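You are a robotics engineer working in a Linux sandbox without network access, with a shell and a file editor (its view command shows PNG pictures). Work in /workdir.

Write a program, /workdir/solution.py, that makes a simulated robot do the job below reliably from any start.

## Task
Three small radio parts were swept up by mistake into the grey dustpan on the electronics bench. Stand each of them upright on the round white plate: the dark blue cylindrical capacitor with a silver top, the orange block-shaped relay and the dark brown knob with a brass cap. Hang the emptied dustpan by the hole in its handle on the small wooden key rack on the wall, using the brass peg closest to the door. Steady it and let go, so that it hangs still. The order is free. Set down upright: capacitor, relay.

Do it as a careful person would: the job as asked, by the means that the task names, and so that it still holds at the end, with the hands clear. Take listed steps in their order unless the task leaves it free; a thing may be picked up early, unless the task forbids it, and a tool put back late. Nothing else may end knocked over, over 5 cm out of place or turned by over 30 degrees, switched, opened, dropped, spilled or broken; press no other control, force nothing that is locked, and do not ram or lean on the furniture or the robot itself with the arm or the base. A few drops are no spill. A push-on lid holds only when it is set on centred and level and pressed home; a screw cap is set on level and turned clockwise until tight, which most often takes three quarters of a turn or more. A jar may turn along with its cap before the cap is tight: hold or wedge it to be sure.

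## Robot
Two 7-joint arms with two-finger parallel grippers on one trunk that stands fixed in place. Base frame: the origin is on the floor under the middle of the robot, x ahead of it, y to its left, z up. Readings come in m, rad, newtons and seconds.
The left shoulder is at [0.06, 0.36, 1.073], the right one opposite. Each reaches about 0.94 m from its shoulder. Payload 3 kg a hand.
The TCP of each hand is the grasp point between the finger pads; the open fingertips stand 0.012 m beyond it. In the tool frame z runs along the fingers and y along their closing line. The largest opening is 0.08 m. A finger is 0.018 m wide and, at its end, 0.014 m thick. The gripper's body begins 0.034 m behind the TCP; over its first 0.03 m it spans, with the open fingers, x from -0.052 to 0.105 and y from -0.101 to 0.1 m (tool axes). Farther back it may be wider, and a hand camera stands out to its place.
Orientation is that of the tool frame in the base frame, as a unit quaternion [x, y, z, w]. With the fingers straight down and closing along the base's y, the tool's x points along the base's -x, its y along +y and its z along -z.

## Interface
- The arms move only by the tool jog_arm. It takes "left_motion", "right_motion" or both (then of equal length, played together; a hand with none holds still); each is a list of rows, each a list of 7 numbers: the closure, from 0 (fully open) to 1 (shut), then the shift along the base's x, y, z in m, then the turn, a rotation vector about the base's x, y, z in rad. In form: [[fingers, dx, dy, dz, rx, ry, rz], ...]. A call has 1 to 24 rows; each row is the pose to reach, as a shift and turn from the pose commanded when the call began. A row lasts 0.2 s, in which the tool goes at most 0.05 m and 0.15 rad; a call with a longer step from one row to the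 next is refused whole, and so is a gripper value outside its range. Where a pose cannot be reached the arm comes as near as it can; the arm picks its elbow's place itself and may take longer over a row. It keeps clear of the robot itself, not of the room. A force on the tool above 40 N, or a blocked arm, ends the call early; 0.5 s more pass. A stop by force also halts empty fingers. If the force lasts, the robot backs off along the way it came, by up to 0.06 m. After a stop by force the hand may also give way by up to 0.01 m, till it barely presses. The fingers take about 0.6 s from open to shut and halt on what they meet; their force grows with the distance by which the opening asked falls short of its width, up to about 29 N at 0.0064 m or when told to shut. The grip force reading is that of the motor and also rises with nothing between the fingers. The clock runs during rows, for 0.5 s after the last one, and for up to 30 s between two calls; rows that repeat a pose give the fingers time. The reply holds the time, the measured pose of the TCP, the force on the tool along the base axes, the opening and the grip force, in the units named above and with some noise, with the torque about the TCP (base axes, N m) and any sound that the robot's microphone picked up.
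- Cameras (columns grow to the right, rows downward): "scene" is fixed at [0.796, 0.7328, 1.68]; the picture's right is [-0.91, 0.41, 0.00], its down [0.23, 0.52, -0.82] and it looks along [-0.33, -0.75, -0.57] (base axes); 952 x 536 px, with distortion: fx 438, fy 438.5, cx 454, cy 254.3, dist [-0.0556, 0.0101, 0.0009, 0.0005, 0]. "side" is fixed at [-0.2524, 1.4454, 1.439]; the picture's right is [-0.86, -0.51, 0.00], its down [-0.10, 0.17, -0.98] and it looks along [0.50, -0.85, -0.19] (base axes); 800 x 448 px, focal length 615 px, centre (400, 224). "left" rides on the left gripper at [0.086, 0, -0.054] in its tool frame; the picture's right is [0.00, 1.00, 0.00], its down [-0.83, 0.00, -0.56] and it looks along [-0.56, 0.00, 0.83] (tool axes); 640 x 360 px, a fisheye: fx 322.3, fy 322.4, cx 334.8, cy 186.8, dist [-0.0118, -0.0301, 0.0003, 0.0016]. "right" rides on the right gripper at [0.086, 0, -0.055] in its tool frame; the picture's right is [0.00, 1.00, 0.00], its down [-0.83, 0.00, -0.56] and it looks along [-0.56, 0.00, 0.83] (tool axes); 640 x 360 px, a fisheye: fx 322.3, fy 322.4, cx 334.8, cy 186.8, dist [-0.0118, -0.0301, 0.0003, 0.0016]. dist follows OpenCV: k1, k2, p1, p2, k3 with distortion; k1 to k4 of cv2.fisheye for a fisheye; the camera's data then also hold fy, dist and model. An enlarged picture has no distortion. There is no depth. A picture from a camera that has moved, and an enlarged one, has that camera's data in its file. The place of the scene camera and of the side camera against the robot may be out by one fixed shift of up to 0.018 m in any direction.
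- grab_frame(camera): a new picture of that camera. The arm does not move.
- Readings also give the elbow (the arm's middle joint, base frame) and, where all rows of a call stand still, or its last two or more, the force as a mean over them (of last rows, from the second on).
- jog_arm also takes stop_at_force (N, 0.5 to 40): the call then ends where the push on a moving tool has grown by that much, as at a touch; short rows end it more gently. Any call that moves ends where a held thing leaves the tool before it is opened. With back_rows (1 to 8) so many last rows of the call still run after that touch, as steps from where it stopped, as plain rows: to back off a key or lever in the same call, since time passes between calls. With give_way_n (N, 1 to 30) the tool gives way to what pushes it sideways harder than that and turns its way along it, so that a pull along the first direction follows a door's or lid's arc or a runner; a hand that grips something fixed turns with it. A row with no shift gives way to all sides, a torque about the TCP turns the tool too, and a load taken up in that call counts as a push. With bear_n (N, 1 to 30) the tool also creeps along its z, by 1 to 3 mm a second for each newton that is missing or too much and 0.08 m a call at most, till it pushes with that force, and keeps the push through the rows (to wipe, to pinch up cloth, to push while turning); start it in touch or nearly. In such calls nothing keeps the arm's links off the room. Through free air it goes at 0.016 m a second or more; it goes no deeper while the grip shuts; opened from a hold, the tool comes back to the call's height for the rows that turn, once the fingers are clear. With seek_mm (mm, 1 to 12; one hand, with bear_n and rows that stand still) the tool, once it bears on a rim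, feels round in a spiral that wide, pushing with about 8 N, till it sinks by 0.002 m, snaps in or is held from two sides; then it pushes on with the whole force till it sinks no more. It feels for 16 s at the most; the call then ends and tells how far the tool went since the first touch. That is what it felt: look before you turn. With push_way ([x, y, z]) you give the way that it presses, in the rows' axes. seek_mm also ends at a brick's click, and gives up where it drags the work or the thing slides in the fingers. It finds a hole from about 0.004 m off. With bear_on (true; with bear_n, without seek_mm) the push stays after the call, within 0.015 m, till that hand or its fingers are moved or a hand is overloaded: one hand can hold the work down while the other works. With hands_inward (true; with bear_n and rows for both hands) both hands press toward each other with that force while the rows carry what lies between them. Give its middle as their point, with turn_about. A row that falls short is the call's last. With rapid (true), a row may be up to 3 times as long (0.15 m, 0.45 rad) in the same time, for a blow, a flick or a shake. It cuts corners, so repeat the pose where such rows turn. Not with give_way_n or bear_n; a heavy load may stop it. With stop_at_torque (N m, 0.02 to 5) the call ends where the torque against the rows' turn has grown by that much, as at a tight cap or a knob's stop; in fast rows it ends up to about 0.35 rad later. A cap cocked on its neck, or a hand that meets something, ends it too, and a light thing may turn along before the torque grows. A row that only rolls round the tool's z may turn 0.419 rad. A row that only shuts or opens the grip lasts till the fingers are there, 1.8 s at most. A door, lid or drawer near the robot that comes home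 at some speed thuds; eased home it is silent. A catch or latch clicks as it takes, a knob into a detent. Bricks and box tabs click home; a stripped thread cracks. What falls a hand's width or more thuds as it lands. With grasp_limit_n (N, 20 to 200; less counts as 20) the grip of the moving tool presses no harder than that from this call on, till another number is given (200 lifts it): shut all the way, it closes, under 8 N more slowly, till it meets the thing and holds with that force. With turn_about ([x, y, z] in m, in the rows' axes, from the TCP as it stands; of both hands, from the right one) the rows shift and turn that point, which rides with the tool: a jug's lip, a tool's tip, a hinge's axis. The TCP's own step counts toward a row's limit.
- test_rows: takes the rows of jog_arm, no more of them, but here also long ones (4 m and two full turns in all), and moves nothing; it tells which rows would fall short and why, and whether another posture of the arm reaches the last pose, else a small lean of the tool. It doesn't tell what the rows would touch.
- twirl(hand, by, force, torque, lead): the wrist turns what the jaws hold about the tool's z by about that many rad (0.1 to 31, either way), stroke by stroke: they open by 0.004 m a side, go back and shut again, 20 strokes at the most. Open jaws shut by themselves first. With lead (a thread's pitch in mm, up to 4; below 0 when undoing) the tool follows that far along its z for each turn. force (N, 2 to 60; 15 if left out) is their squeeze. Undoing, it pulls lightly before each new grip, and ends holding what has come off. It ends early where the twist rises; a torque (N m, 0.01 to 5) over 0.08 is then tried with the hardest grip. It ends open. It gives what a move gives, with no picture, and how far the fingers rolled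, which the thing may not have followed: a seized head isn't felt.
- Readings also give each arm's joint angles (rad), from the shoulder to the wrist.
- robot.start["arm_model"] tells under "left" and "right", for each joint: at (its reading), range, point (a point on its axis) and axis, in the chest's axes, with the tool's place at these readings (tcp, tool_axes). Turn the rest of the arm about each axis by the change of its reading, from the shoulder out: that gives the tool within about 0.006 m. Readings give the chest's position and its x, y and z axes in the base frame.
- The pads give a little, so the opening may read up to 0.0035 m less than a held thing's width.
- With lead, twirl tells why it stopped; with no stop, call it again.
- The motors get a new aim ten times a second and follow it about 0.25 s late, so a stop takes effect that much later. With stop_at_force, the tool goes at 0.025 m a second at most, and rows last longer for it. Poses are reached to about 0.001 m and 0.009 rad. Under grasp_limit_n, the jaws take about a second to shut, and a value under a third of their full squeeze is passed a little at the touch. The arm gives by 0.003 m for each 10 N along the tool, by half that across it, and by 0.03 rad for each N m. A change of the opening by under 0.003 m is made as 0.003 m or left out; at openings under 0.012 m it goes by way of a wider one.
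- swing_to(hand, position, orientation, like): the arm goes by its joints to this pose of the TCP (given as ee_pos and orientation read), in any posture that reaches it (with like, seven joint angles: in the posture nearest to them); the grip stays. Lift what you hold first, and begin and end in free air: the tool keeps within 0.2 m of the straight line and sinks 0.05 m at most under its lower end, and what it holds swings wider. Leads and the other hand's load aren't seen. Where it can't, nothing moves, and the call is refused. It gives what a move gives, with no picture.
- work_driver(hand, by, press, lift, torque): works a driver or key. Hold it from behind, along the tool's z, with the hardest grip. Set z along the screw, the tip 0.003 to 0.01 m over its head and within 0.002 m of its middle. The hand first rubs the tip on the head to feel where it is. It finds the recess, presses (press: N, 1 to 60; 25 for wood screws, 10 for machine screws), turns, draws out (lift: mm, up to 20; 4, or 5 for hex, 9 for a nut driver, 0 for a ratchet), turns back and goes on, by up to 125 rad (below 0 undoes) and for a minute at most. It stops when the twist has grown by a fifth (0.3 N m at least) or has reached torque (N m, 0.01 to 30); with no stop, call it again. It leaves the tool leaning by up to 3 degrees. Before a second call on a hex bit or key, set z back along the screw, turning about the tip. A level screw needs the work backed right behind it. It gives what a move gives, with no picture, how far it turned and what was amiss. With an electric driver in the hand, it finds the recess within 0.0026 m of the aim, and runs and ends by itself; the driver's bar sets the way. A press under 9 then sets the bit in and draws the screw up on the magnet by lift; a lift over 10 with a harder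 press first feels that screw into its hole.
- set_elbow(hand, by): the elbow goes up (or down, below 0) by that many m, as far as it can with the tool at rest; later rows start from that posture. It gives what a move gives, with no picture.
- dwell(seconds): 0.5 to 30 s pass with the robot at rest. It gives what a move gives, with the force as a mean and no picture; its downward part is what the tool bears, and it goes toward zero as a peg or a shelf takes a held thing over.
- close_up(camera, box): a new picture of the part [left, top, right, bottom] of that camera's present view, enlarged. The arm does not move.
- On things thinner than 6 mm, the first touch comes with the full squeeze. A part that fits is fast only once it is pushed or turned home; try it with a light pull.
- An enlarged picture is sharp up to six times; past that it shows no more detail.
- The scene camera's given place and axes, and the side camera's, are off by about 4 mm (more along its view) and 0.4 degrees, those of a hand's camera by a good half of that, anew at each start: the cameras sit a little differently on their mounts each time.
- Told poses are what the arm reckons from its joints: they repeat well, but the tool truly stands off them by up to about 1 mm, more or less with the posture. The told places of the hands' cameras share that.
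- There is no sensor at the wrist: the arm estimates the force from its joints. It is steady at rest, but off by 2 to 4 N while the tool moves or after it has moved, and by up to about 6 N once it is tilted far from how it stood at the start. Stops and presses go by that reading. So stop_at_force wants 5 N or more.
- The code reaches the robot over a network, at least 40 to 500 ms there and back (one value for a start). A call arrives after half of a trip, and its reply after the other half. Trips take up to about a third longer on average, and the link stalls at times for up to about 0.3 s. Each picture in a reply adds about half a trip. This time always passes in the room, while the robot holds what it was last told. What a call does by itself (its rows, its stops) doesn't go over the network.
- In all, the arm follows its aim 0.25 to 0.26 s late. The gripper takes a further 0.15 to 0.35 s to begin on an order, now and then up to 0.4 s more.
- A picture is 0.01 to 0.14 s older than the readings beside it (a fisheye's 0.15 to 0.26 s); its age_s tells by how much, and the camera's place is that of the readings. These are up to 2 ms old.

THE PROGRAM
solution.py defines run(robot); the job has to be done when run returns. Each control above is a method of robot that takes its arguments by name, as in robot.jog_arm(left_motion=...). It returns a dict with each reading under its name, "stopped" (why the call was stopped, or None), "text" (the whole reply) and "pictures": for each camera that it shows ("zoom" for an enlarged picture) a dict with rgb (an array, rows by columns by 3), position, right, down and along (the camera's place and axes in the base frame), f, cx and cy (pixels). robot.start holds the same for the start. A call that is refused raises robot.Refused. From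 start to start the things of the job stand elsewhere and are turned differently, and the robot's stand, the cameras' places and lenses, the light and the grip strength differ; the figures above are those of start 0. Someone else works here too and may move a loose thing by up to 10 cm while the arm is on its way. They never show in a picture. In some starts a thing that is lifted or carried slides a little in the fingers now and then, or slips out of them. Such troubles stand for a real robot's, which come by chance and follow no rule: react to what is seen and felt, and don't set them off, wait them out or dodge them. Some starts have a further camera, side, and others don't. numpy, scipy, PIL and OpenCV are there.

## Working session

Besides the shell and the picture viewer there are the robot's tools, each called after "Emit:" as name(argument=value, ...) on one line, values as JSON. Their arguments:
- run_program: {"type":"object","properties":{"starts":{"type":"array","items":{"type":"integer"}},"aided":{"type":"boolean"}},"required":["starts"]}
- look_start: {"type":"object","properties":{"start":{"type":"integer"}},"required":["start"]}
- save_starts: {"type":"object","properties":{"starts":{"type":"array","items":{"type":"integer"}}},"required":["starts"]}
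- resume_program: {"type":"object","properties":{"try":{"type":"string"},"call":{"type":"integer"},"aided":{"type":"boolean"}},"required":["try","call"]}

Start 0 reads:
time_s: 0.0
left_ee_pos: [0.4017, 0.2722, 1.4426]
left_orientation: [0.0, 1.0, 0.0, 0.0]
left_wrist_force: [0.0, 0.0, 0.0]
left_ft_torque: [0.0, 0.0, 0.0]
left_gripper_width: 0.0801
left_grasp_force: 0.0
left_joint angles: [0.108, -0.368, 0.091, 1.452, 0.037, 2.058, 0.211]
left_elbow: [0.022, 0.3568, 1.3972]
right_ee_pos: [0.3287, -0.0675, 1.4351]
right_orientation: [0.0, 1.0, 0.001, 0.0]
right_wrist_force: [0.0, 0.0, 0.0]
right_ft_torque: [0.0, 0.0, 0.0]
right_gripper_width: 0.0801
right_grasp_force: 0.1
right_joint angles: [0.471, -0.267, 0.26, 1.37, 0.077, 2.028, 0.756]
right_elbow: [0.045, -0.344, 1.3989]
chest position: [0.0, 0.0002, 1.0729]
chest axes: [[1.0, 0.0, 0.0], [0.0, 1.0, 0.0], [0.0, 0.0, 1.0]]
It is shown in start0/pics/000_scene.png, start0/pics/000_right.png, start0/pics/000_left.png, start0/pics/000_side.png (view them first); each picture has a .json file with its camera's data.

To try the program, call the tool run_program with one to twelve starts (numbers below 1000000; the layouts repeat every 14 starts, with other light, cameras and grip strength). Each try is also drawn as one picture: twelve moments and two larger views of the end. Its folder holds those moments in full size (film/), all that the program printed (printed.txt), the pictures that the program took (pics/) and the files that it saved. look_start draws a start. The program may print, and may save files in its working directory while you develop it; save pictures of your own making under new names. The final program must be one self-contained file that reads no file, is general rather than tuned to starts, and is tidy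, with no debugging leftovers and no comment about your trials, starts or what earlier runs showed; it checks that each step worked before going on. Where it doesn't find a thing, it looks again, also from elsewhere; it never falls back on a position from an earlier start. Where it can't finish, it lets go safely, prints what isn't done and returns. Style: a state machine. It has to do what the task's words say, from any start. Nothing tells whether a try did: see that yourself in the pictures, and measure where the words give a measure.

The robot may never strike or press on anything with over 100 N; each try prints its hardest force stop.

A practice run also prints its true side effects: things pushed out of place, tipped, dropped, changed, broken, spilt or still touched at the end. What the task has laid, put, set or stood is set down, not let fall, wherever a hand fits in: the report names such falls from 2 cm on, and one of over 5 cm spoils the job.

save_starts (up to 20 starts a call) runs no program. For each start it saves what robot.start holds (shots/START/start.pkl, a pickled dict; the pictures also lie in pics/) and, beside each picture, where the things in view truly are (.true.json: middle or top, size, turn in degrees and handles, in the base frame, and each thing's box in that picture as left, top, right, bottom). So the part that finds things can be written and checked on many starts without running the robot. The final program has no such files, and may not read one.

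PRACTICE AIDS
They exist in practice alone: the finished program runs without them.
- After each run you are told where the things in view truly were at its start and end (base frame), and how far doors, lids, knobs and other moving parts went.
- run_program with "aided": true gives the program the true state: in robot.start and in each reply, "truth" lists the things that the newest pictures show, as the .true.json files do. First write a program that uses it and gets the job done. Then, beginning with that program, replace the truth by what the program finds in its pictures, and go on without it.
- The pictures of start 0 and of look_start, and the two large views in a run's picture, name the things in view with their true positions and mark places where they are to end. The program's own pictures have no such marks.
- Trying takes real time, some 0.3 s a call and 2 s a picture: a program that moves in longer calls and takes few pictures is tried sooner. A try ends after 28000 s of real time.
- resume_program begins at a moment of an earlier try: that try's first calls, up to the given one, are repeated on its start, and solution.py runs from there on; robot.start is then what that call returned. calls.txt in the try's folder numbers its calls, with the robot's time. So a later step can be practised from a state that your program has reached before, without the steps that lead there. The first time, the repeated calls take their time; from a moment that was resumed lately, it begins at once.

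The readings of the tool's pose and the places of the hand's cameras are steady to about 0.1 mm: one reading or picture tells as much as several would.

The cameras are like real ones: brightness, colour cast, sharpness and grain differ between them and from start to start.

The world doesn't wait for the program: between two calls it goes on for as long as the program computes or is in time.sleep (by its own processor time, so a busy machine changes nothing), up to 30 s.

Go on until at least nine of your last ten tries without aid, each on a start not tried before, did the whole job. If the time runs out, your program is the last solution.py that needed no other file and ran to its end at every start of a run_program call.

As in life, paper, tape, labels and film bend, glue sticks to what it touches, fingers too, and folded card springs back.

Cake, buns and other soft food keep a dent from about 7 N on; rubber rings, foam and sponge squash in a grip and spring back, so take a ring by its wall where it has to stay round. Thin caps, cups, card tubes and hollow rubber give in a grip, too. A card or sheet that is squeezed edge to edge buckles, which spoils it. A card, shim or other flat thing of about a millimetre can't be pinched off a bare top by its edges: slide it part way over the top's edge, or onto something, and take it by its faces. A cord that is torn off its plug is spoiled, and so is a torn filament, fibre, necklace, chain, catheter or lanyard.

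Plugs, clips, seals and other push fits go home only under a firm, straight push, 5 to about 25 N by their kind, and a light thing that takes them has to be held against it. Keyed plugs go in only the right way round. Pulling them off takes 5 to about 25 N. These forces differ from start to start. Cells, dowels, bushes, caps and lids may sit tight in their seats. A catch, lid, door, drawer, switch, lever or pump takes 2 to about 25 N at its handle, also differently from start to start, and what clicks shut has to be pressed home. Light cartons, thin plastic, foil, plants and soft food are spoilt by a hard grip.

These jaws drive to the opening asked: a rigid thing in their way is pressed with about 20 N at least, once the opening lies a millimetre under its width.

```bash
cd /workdir && ls -laR . | head -50 && cat start0/pics/*.json && nproc && free -g && python3 -V
```

```text
.:
total 16
drwxr-xr-x  4 agent agent 4096 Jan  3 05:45 .
drwxr-xr-x 22 root  root  4096 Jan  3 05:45 ..
drwxr-xr-x  2 agent agent 4096 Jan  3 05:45 pics
drwxr-xr-x  3 agent agent 4096 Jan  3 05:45 start0

./pics:
total 8
drwxr-xr-x 2 agent agent 4096 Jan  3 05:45 .
drwxr-xr-x 4 agent agent 4096 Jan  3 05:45 ..

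./start0:
total 12
drwxr-xr-x 3 agent agent 4096 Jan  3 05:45 .
drwxr-xr-x 4 agent agent 4096 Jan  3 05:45 ..
drwxr-xr-x 2 agent agent 4096 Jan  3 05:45 pics

./start0/pics:
total 1784
drwxr-xr-x 2 agent agent   4096 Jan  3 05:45 .
drwxr-xr-x 3 agent agent   4096 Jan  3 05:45 ..
-rw-r--r-- 1 agent agent    272 Jan  1  1970 000_left.json
-rw-r--r-- 1 agent agent 304875 Jan  1  1970 000_left.png
-rw-r--r-- 1 agent agent    275 Jan  1  1970 000_right.json
-rw-r--r-- 1 agent agent 280152 Jan  1  1970 000_right.png
-rw-r--r-- 1 agent agent    272 Jan  1  1970 000_scene.json
-rw-r--r-- 1 agent agent 767028 Jan  1  1970 000_scene.png
-rw-r--r-- 1 agent agent    197 Jan  1  1970 000_side.json
-rw-r--r-- 1 agent agent 439042 Jan  1  1970 000_side.png
{"position": [0.316, 0.2736, 1.498], "right": [0.0012, 1.0, -0.0015], "down": [0.8263, -0.0002, 0.5632], "along": [0.5632, -0.0018, -0.8263], "f": 322.3, "cx": 334.8, "cy": 186.8, "fy": 322.4, "dist": [-0.0118, -0.0301, 0.0003, 0.0016], "model": "fisheye", "age_s": 0.163}{"position": [0.2434, -0.0675, 1.4905], "right": [0.0009, 1.0, -0.0005], "down": [0.8262, -0.0006, 0.5634], "along": [0.5634, -0.0009, -0.8262], "f": 322.3, "cx": 334.8, "cy": 186.8, "fy": 322.4, "dist": [-0.0118, -0.0301, 0.0003, 0.0016], "model": "fisheye", "age_s": 0.208}{"position": [0.796, 0.7328, 1.68], "right": [-0.9134, 0.4071, 0.0], "down": [0.2336, 0.5242, -0.8189], "along": [-0.3334, -0.748, -0.5739], "f": 438.0, "cx": 454.0, "cy": 254.3, "fy": 438.5, "dist": [-0.0556, 0.0101, 0.0009, 0.0005, 0], "model": "radial", "age_s": 0.076}{"position": [-0.2524, 1.4454, 1.439], "right": [-0.8624, -0.5063, 0.0], "down": [-0.0982, 0.1672, -0.981], "along": [0.4966, -0.846, -0.1939], "f": 615.4, "cx": 400.0, "cy": 224.0, "age_s": 0.068}2
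               total        used        free      shared  buff/cache   available
Mem:               3           0           3           0           0           3
Swap:              0           0           0
Python 3.13.15
```

View /workdir/start0/pics/000_scene.png

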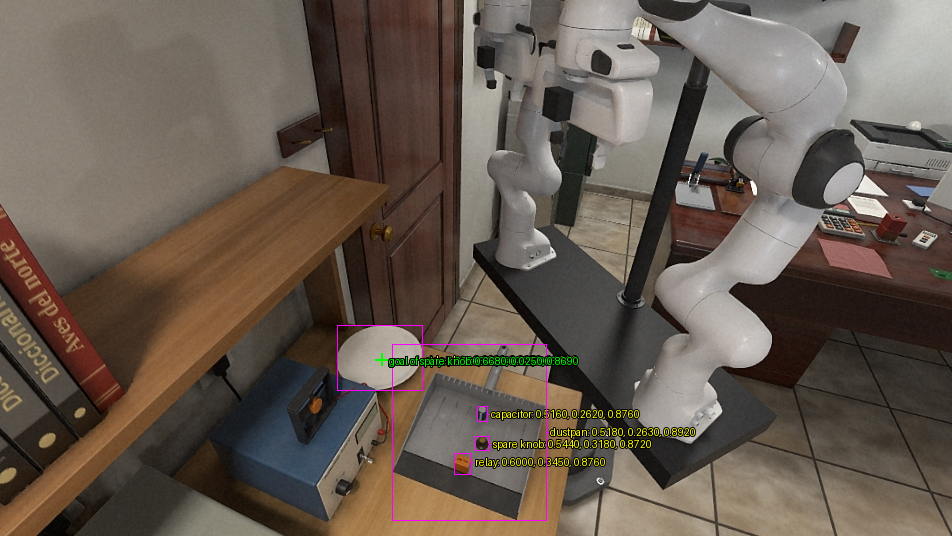

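View /workdir/start0/pics/000_right.png

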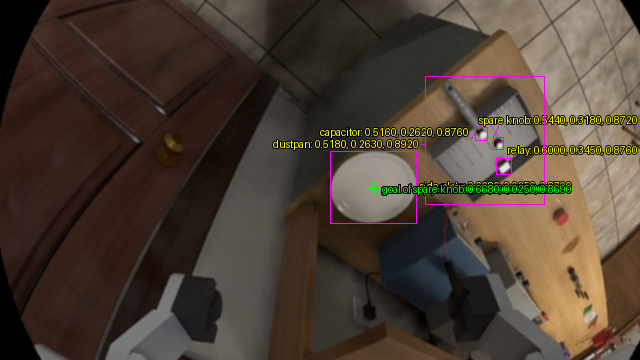

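View /workdir/start0/pics/000_left.png

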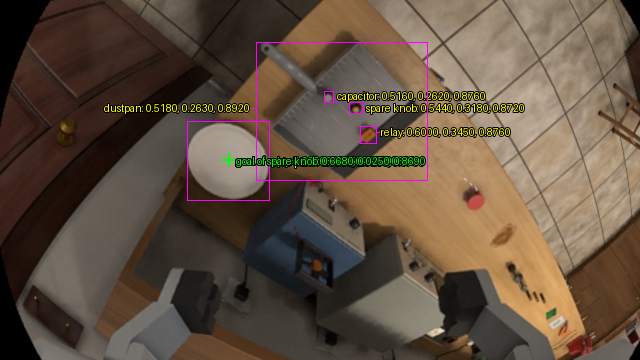

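View /workdir/start0/pics/000_side.png

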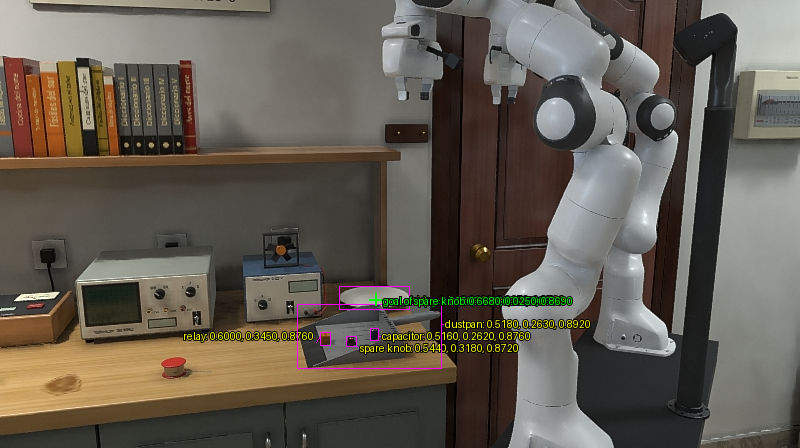

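Emit:
save_starts(starts=[0,1,2,3,4,5,6,7,8,9,10,11,12,13,14,15,16,17,18,19])

```text
shots/0: start.pkl, pics/000_scene.true.json, pics/000_right.true.json, pics/000_left.true.json, pics/000_side.true.json
shots/1: start.pkl, pics/000_scene.true.json, pics/000_right.true.json, pics/000_left.true.json, pics/000_side.true.json
shots/2: start.pkl, pics/000_scene.true.json, pics/000_right.true.json, pics/000_left.true.json, pics/000_side.true.json
shots/3: start.pkl, pics/000_scene.true.json, pics/000_right.true.json, pics/000_left.true.json, pics/000_side.true.json
shots/4: start.pkl, pics/000_scene.true.json, pics/000_right.true.json, pics/000_left.true.json, pics/000_side.true.json
shots/5: start.pkl, pics/000_scene.true.json, pics/000_right.true.json, pics/000_left.true.json, pics/000_side.true.json
shots/6: start.pkl, pics/000_scene.true.json, pics/000_right.true.json, pics/000_left.true.json, pics/000_side.true.json
shots/7: start.pkl, pics/000_scene.true.json, pics/000_right.true.json, pics/000_left.true.json, pics/000_side.true.json
shots/8: start.pkl, pics/000_scene.true.json, pics/000_right.true.json, pics/000_left.true.json, pics/000_side.true.json
shots/9: start.pkl, pics/000_scene.true.json, pics/000_right.true.json, pics/000_left.true.json, pics/000_side.true.json
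shots/10: start.pkl, pics/000_scene.true.json, pics/000_right.true.json, pics/000_left.true.json, pics/000_side.true.json
shots/11: start.pkl, pics/000_scene.true.json, pics/000_right.true.json, pics/000_left.true.json, pics/000_side.true.json
shots/12: start.pkl, pics/000_scene.true.json, pics/000_right.true.json, pics/000_left.true.json, pics/000_side.true.json
shots/13: start.pkl, pics/000_scene.true.json, pics/000_right.true.json, pics/000_left.true.json, pics/000_side.true.json
shots/14: start.pkl, pics/000_scene.true.json, pics/000_right.true.json, pics/000_left.true.json, pics/000_side.true.json
shots/15: start.pkl, pics/000_scene.true.json, pics/000_right.true.json, pics/000_left.true.json, pics/000_side.true.json
shots/16: start.pkl, pics/000_scene.true.json, pics/000_right.true.json, pics/000_left.true.json, pics/000_side.true.json
shots/17: start.pkl, pics/000_scene.true.json, pics/000_right.true.json, pics/000_left.true.json, pics/000_side.true.json
shots/18: start.pkl, pics/000_scene.true.json, pics/000_right.true.json, pics/000_left.true.json, pics/000_side.true.json
shots/19: start.pkl, pics/000_scene.true.json, pics/000_right.true.json, pics/000_left.true.json, pics/000_side.true.json
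```

```bash
cd /workdir && ls -R shots/0 && for f in shots/0/pics/*.true.json; do echo $f; cat $f; echo; done; python3 -c "
import pickle
d=pickle.load(open('shots/0/start.pkl','rb'))
for k,v in d.items():
    if k=='pictures':
        for c,p in v.items(): print(c,{a:(b if a!='rgb' else b.shape) for a,b in p.items()})
    else: print(k,':',v)
"; pip list 2>/dev/null
```

```text
shots/0:
pics
start.pkl

shots/0/pics:
000_left.json
000_left.png
000_left.true.json
000_right.json
000_right.png
000_right.true.json
000_scene.json
000_scene.png
000_scene.true.json
000_side.json
000_side.png
000_side.true.json
shots/0/pics/000_left.true.json
{"time_s": 0.0, "things": [{"name": "capacitor", "centre": [0.516, 0.262, 0.876], "size": [0.019, 0.019, 0.025], "yaw": 135.0, "tilt": 0, "foot_top_z": [0.863, 0.889], "box": [324, 91, 333, 102]}, {"name": "side plate", "centre": [0.668, 0.025, 0.87], "size": [0.2, 0.197, 0.02], "yaw": 37.0, "tilt": 0, "foot_top_z": [0.86, 0.88], "box": [187, 121, 269, 200]}, {"name": "relay", "centre": [0.6, 0.345, 0.876], "size": [0.028, 0.02, 0.022], "yaw": 135.0, "tilt": 4, "foot_top_z": [0.864, 0.888], "box": [360, 126, 376, 143]}, {"name": "spare knob", "centre": [0.544, 0.318, 0.872], "size": [0.026, 0.026, 0.016], "yaw": 135.0, "tilt": 0, "foot_top_z": [0.864, 0.88], "box": [349, 102, 362, 113]}, {"name": "dustpan", "centre": [0.518, 0.263, 0.892], "size": [0.343, 0.245, 0.064], "yaw": 45.0, "tilt": 0, "foot_top_z": [0.86, 0.924], "handles": [[0.434, 0.179, 0.909]], "box": [256, 42, 427, 180]}, {"name": "right key peg", "top": [0.675, -0.264, 1.333], "size": [0.012, 0.044], "yaw": -135.0}]}
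shots/0/pics/000_right.true.json
{"time_s": 0.0, "things": [{"name": "capacitor", "centre": [0.516, 0.262, 0.876], "size": [0.019, 0.019, 0.025], "yaw": 135.0, "tilt": 0, "foot_top_z": [0.863, 0.889], "box": [475, 127, 487, 140]}, {"name": "side plate", "centre": [0.668, 0.025, 0.87], "size": [0.2, 0.197, 0.02], "yaw": 37.0, "tilt": 0, "foot_top_z": [0.86, 0.88], "box": [330, 151, 416, 223]}, {"name": "relay", "centre": [0.6, 0.345, 0.876], "size": [0.028, 0.02, 0.022], "yaw": 135.0, "tilt": 4, "foot_top_z": [0.864, 0.888], "box": [496, 158, 511, 174]}, {"name": "spare knob", "centre": [0.544, 0.318, 0.872], "size": [0.026, 0.026, 0.016], "yaw": 135.0, "tilt": 0, "foot_top_z": [0.864, 0.88], "box": [493, 137, 503, 149]}, {"name": "dustpan", "centre": [0.518, 0.263, 0.892], "size": [0.343, 0.245, 0.064], "yaw": 45.0, "tilt": 0, "foot_top_z": [0.86, 0.924], "handles": [[0.434, 0.179, 0.909]], "box": [425, 76, 544, 204]}, {"name": "right key peg", "top": [0.675, -0.264, 1.333], "size": [0.012, 0.044], "yaw": -135.0}]}
shots/0/pics/000_scene.true.json
{"time_s": 0.0, "things": [{"name": "capacitor", "centre": [0.516, 0.262, 0.876], "size": [0.019, 0.019, 0.025], "yaw": 135.0, "tilt": 0, "foot_top_z": [0.863, 0.889], "box": [477, 406, 487, 421]}, {"name": "side plate", "centre": [0.668, 0.025, 0.87], "size": [0.2, 0.197, 0.02], "yaw": 37.0, "tilt": 0, "foot_top_z": [0.86, 0.88], "box": [337, 325, 422, 390]}, {"name": "relay", "centre": [0.6, 0.345, 0.876], "size": [0.028, 0.02, 0.022], "yaw": 135.0, "tilt": 4, "foot_top_z": [0.864, 0.888], "box": [454, 453, 471, 474]}, {"name": "spare knob", "centre": [0.544, 0.318, 0.872], "size": [0.026, 0.026, 0.016], "yaw": 135.0, "tilt": 0, "foot_top_z": [0.864, 0.88], "box": [475, 436, 489, 450]}, {"name": "dustpan", "centre": [0.518, 0.263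, 0.892], "size": [0.343, 0.245, 0.064], "yaw": 45.0, "tilt": 0, "foot_top_z": [0.86, 0.924], "handles": [[0.434, 0.179, 0.909]], "box": [392, 344, 546, 520]}, {"name": "right key peg", "top": [0.675, -0.264, 1.333], "size": [0.012, 0.044], "yaw": -135.0}]}
shots/0/pics/000_side.true.json
{"time_s": 0.0, "things": [{"name": "capacitor", "centre": [0.516, 0.262, 0.876], "size": [0.019, 0.019, 0.025], "yaw": 135.0, "tilt": 0, "foot_top_z": [0.863, 0.889], "box": [370, 328, 378, 340]}, {"name": "side plate", "centre": [0.668, 0.025, 0.87], "size": [0.2, 0.197, 0.02], "yaw": 37.0, "tilt": 0, "foot_top_z": [0.86, 0.88], "box": [339, 286, 409, 309]}, {"name": "relay", "centre": [0.6, 0.345, 0.876], "size": [0.028, 0.02, 0.022], "yaw": 135.0, "tilt": 4, "foot_top_z": [0.864, 0.888], "box": [320, 332, 330, 345]}, {"name": "spare knob", "centre": [0.544, 0.318, 0.872], "size": [0.026, 0.026, 0.016], "yaw": 135.0, "tilt": 0, "foot_top_z": [0.864, 0.88], "box": [346, 336, 356, 346]}, {"name": "dustpan", "centre": [0.518, 0.263, 0.892], "size": [0.343, 0.245, 0.064], "yaw": 45.0, "tilt": 0, "foot_top_z": [0.86, 0.924], "handles": [[0.434, 0.179, 0.909]], "box": [297, 304, 441, 368]}, {"name": "right key peg", "top": [0.675, -0.264, 1.333], "size": [0.012, 0.044], "yaw": -135.0}]}
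stopped : None
text : time_s: 0.0
left_ee_pos: [0.4017, 0.2722, 1.4426]
left_orientation: [0.0, 1.0, 0.0, 0.0]
left_wrist_force: [0.0, 0.0, 0.0]
left_ft_torque: [0.0, 0.0, 0.0]
left_gripper_width: 0.0801
left_grasp_force: 0.0
left_joint angles: [0.108, -0.368, 0.091, 1.452, 0.037, 2.058, 0.211]
left_elbow: [0.022, 0.3568, 1.3972]
right_ee_pos: [0.3287, -0.0675, 1.4351]
right_orientation: [0.0, 1.0, 0.001, 0.0]
right_wrist_force: [0.0, 0.0, 0.0]
right_ft_torque: [0.0, 0.0, 0.0]
right_gripper_width: 0.0801
right_grasp_force: 0.1
right_joint angles: [0.471, -0.267, 0.26, 1.37, 0.077, 2.028, 0.756]
right_elbow: [0.045, -0.344, 1.3989]
chest position: [0.0, 0.0002, 1.0729]
chest axes: [[1.0, 0.0, 0.0], [0.0, 1.0, 0.0], [0.0, 0.0, 1.0]]
time_s : 0.0
left_ee_pos : [0.4017, 0.2722, 1.4426]
left_orientation : [0.0, 1.0, 0.0, 0.0]
left_wrist_force : [0.0, 0.0, 0.0]
left_ft_torque : [0.0, 0.0, 0.0]
left_gripper_width : 0.0801
left_grasp_force : 0.0
left_joint angles : [0.108, -0.368, 0.091, 1.452, 0.037, 2.058, 0.211]
left_elbow : [0.022, 0.3568, 1.3972]
right_ee_pos : [0.3287, -0.0675, 1.4351]
right_orientation : [0.0, 1.0, 0.001, 0.0]
right_wrist_force : [0.0, 0.0, 0.0]
right_ft_torque : [0.0, 0.0, 0.0]
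right_gripper_width : 0.0801
right_grasp_force : 0.1
right_joint angles : [0.471, -0.267, 0.26, 1.37, 0.077, 2.028, 0.756]
right_elbow : [0.045, -0.344, 1.3989]
chest position : [0.0, 0.0002, 1.0729]
chest axes : [[1.0, 0.0, 0.0], [0.0, 1.0, 0.0], [0.0, 0.0, 1.0]]
scene {'position': array([0.796 , 0.7328, 1.68  ]), 'right': array([-0.9134,  0.4071,  0.    ]), 'down': array([ 0.2336,  0.5242, -0.8189]), 'along': array([-0.3334, -0.748 , -0.5739]), 'f': 438.0, 'cx': 454.0, 'cy': 254.3, 'fy': 438.5, 'dist': array([-0.0556,  0.0101,  0.0009,  0.0005,  0.    ]), 'model': 'radial', 'age_s': 0.076, 'rgb': (536, 952, 3)}
right {'position': array([ 0.2434, -0.0675,  1.4905]), 'right': array([ 9.e-04,  1.e+00, -5.e-04]), 'down': array([ 8.262e-01, -6.000e-04,  5.634e-01]), 'along': array([ 0.5634, -0.0009, -0.8262]), 'f': 322.3, 'cx': 334.8, 'cy': 186.8, 'fy': 322.4, 'dist': array([-0.0118, -0.0301,  0.0003,  0.0016]), 'model': 'fisheye', 'age_s': 0.208, 'rgb': (360, 640, 3)}
left {'position': array([0.316 , 0.2736, 1.498 ]), 'right': array([ 0.0012,  1.    , -0.0015]), 'down': array([ 8.263e-01, -2.000e-04,  5.632e-01]), 'along': array([ 0.5632, -0.0018, -0.8263]), 'f': 322.3, 'cx': 334.8, 'cy': 186.8, 'fy': 322.4, 'dist': array([-0.0118, -0.0301,  0.0003,  0.0016]), 'model': 'fisheye', 'age_s': 0.163, 'rgb': (360, 640, 3)}
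side {'position': array([-0.2524,  1.4454,  1.439 ]), 'right': array([-0.8624, -0.5063,  0.    ]), 'down': array([-0.0982,  0.1672, -0.981 ]), 'along': array([ 0.4966, -0.846 , -0.1939]), 'f': 615.4, 'cx': 400.0, 'cy': 224.0, 'age_s': 0.068, 'rgb': (448, 800, 3)}
arm_model : {'left': {'at': [0.10856, -0.36861, 0.09111, 1.45124, 0.03683, 2.05739, 0.21118], 'range': [[-2.86234, 2.86234], [-1.72788, 1.72788], [-2.86234, 2.86234], [0.10472, 3.03687], [-2.86234, 2.86234], [-0.57596, 3.12414], [-3.64774, 2.07694]], 'point': [[0.06, 0.36, 0.0], [0.06, 0.36, 0.0], [-0.0532, 0.3723, 0.2948], [0.0222, 0.3566, 0.3244], [0.3158, 0.2905, 0.5768], [0.3158, 0.2905, 0.5768], [0.4018, 0.2721, 0.4698]], 'axis': [[0.0, 0.0, -1.0], [0.1084, 0.9941, 0.0], [0.3582, -0.0391, -0.9328], [0.1924, 0.9808, 0.0328], [-0.8644, 0.1852, -0.4675], [0.2094, 0.9778, 0.0002], [0.0001, -0.0002, 1.0]], 'slides': [False, False, False, False, False, False, False], 'tcp': [0.4018, 0.2722, 0.3698], 'tool_axes': [[-1.0, -0.0003, 0.0001], [-0.0003, 1.0, 0.0002], [-0.0001, 0.0002, -1.0]]}, 'right': {'at': [0.47054, -0.26704, 0.26075, 1.37078, 0.07662, 2.0272, 0.75573], 'range': [[-2.86234, 2.86234], [-1.72788, 1.72788], [-2.86234, 2.86234], [0.10472, 3.03687], [-2.86234, 2.86234], [-0.57596, 3.12414], [-3.64774, 2.07694]], 'point': [[0.06, -0.36, 0.0], [0.06, -0.36, 0.0], [-0.0143, -0.3978, 0.3048], [0.0445, -0.344, 0.3258], [0.2645, -0.1281, 0.5692], [0.2645, -0.1281, 0.5692], [0.3285, -0.0675, 0.4623]], 'axis': [[0.0, 0.0, 1.0], [-0.4533, 0.8914, 0.0], [-0.2353, -0.1197, 0.9645], [-0.6596, 0.7485, -0.068], [0.6528, 0.6154, 0.4417], [-0.6862, 0.7274, 0.0007], [0.0003, 0.0012, -1.0]], 'slides': [False, False, False, False, False, False, False], 'tcp': [0.3286, -0.0674, 0.3623], 'tool_axes': [[-1.0, -0.0005, -0.0003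], [-0.0005, 1.0, 0.0012], [0.0003, 0.0012, -1.0]]}}
```

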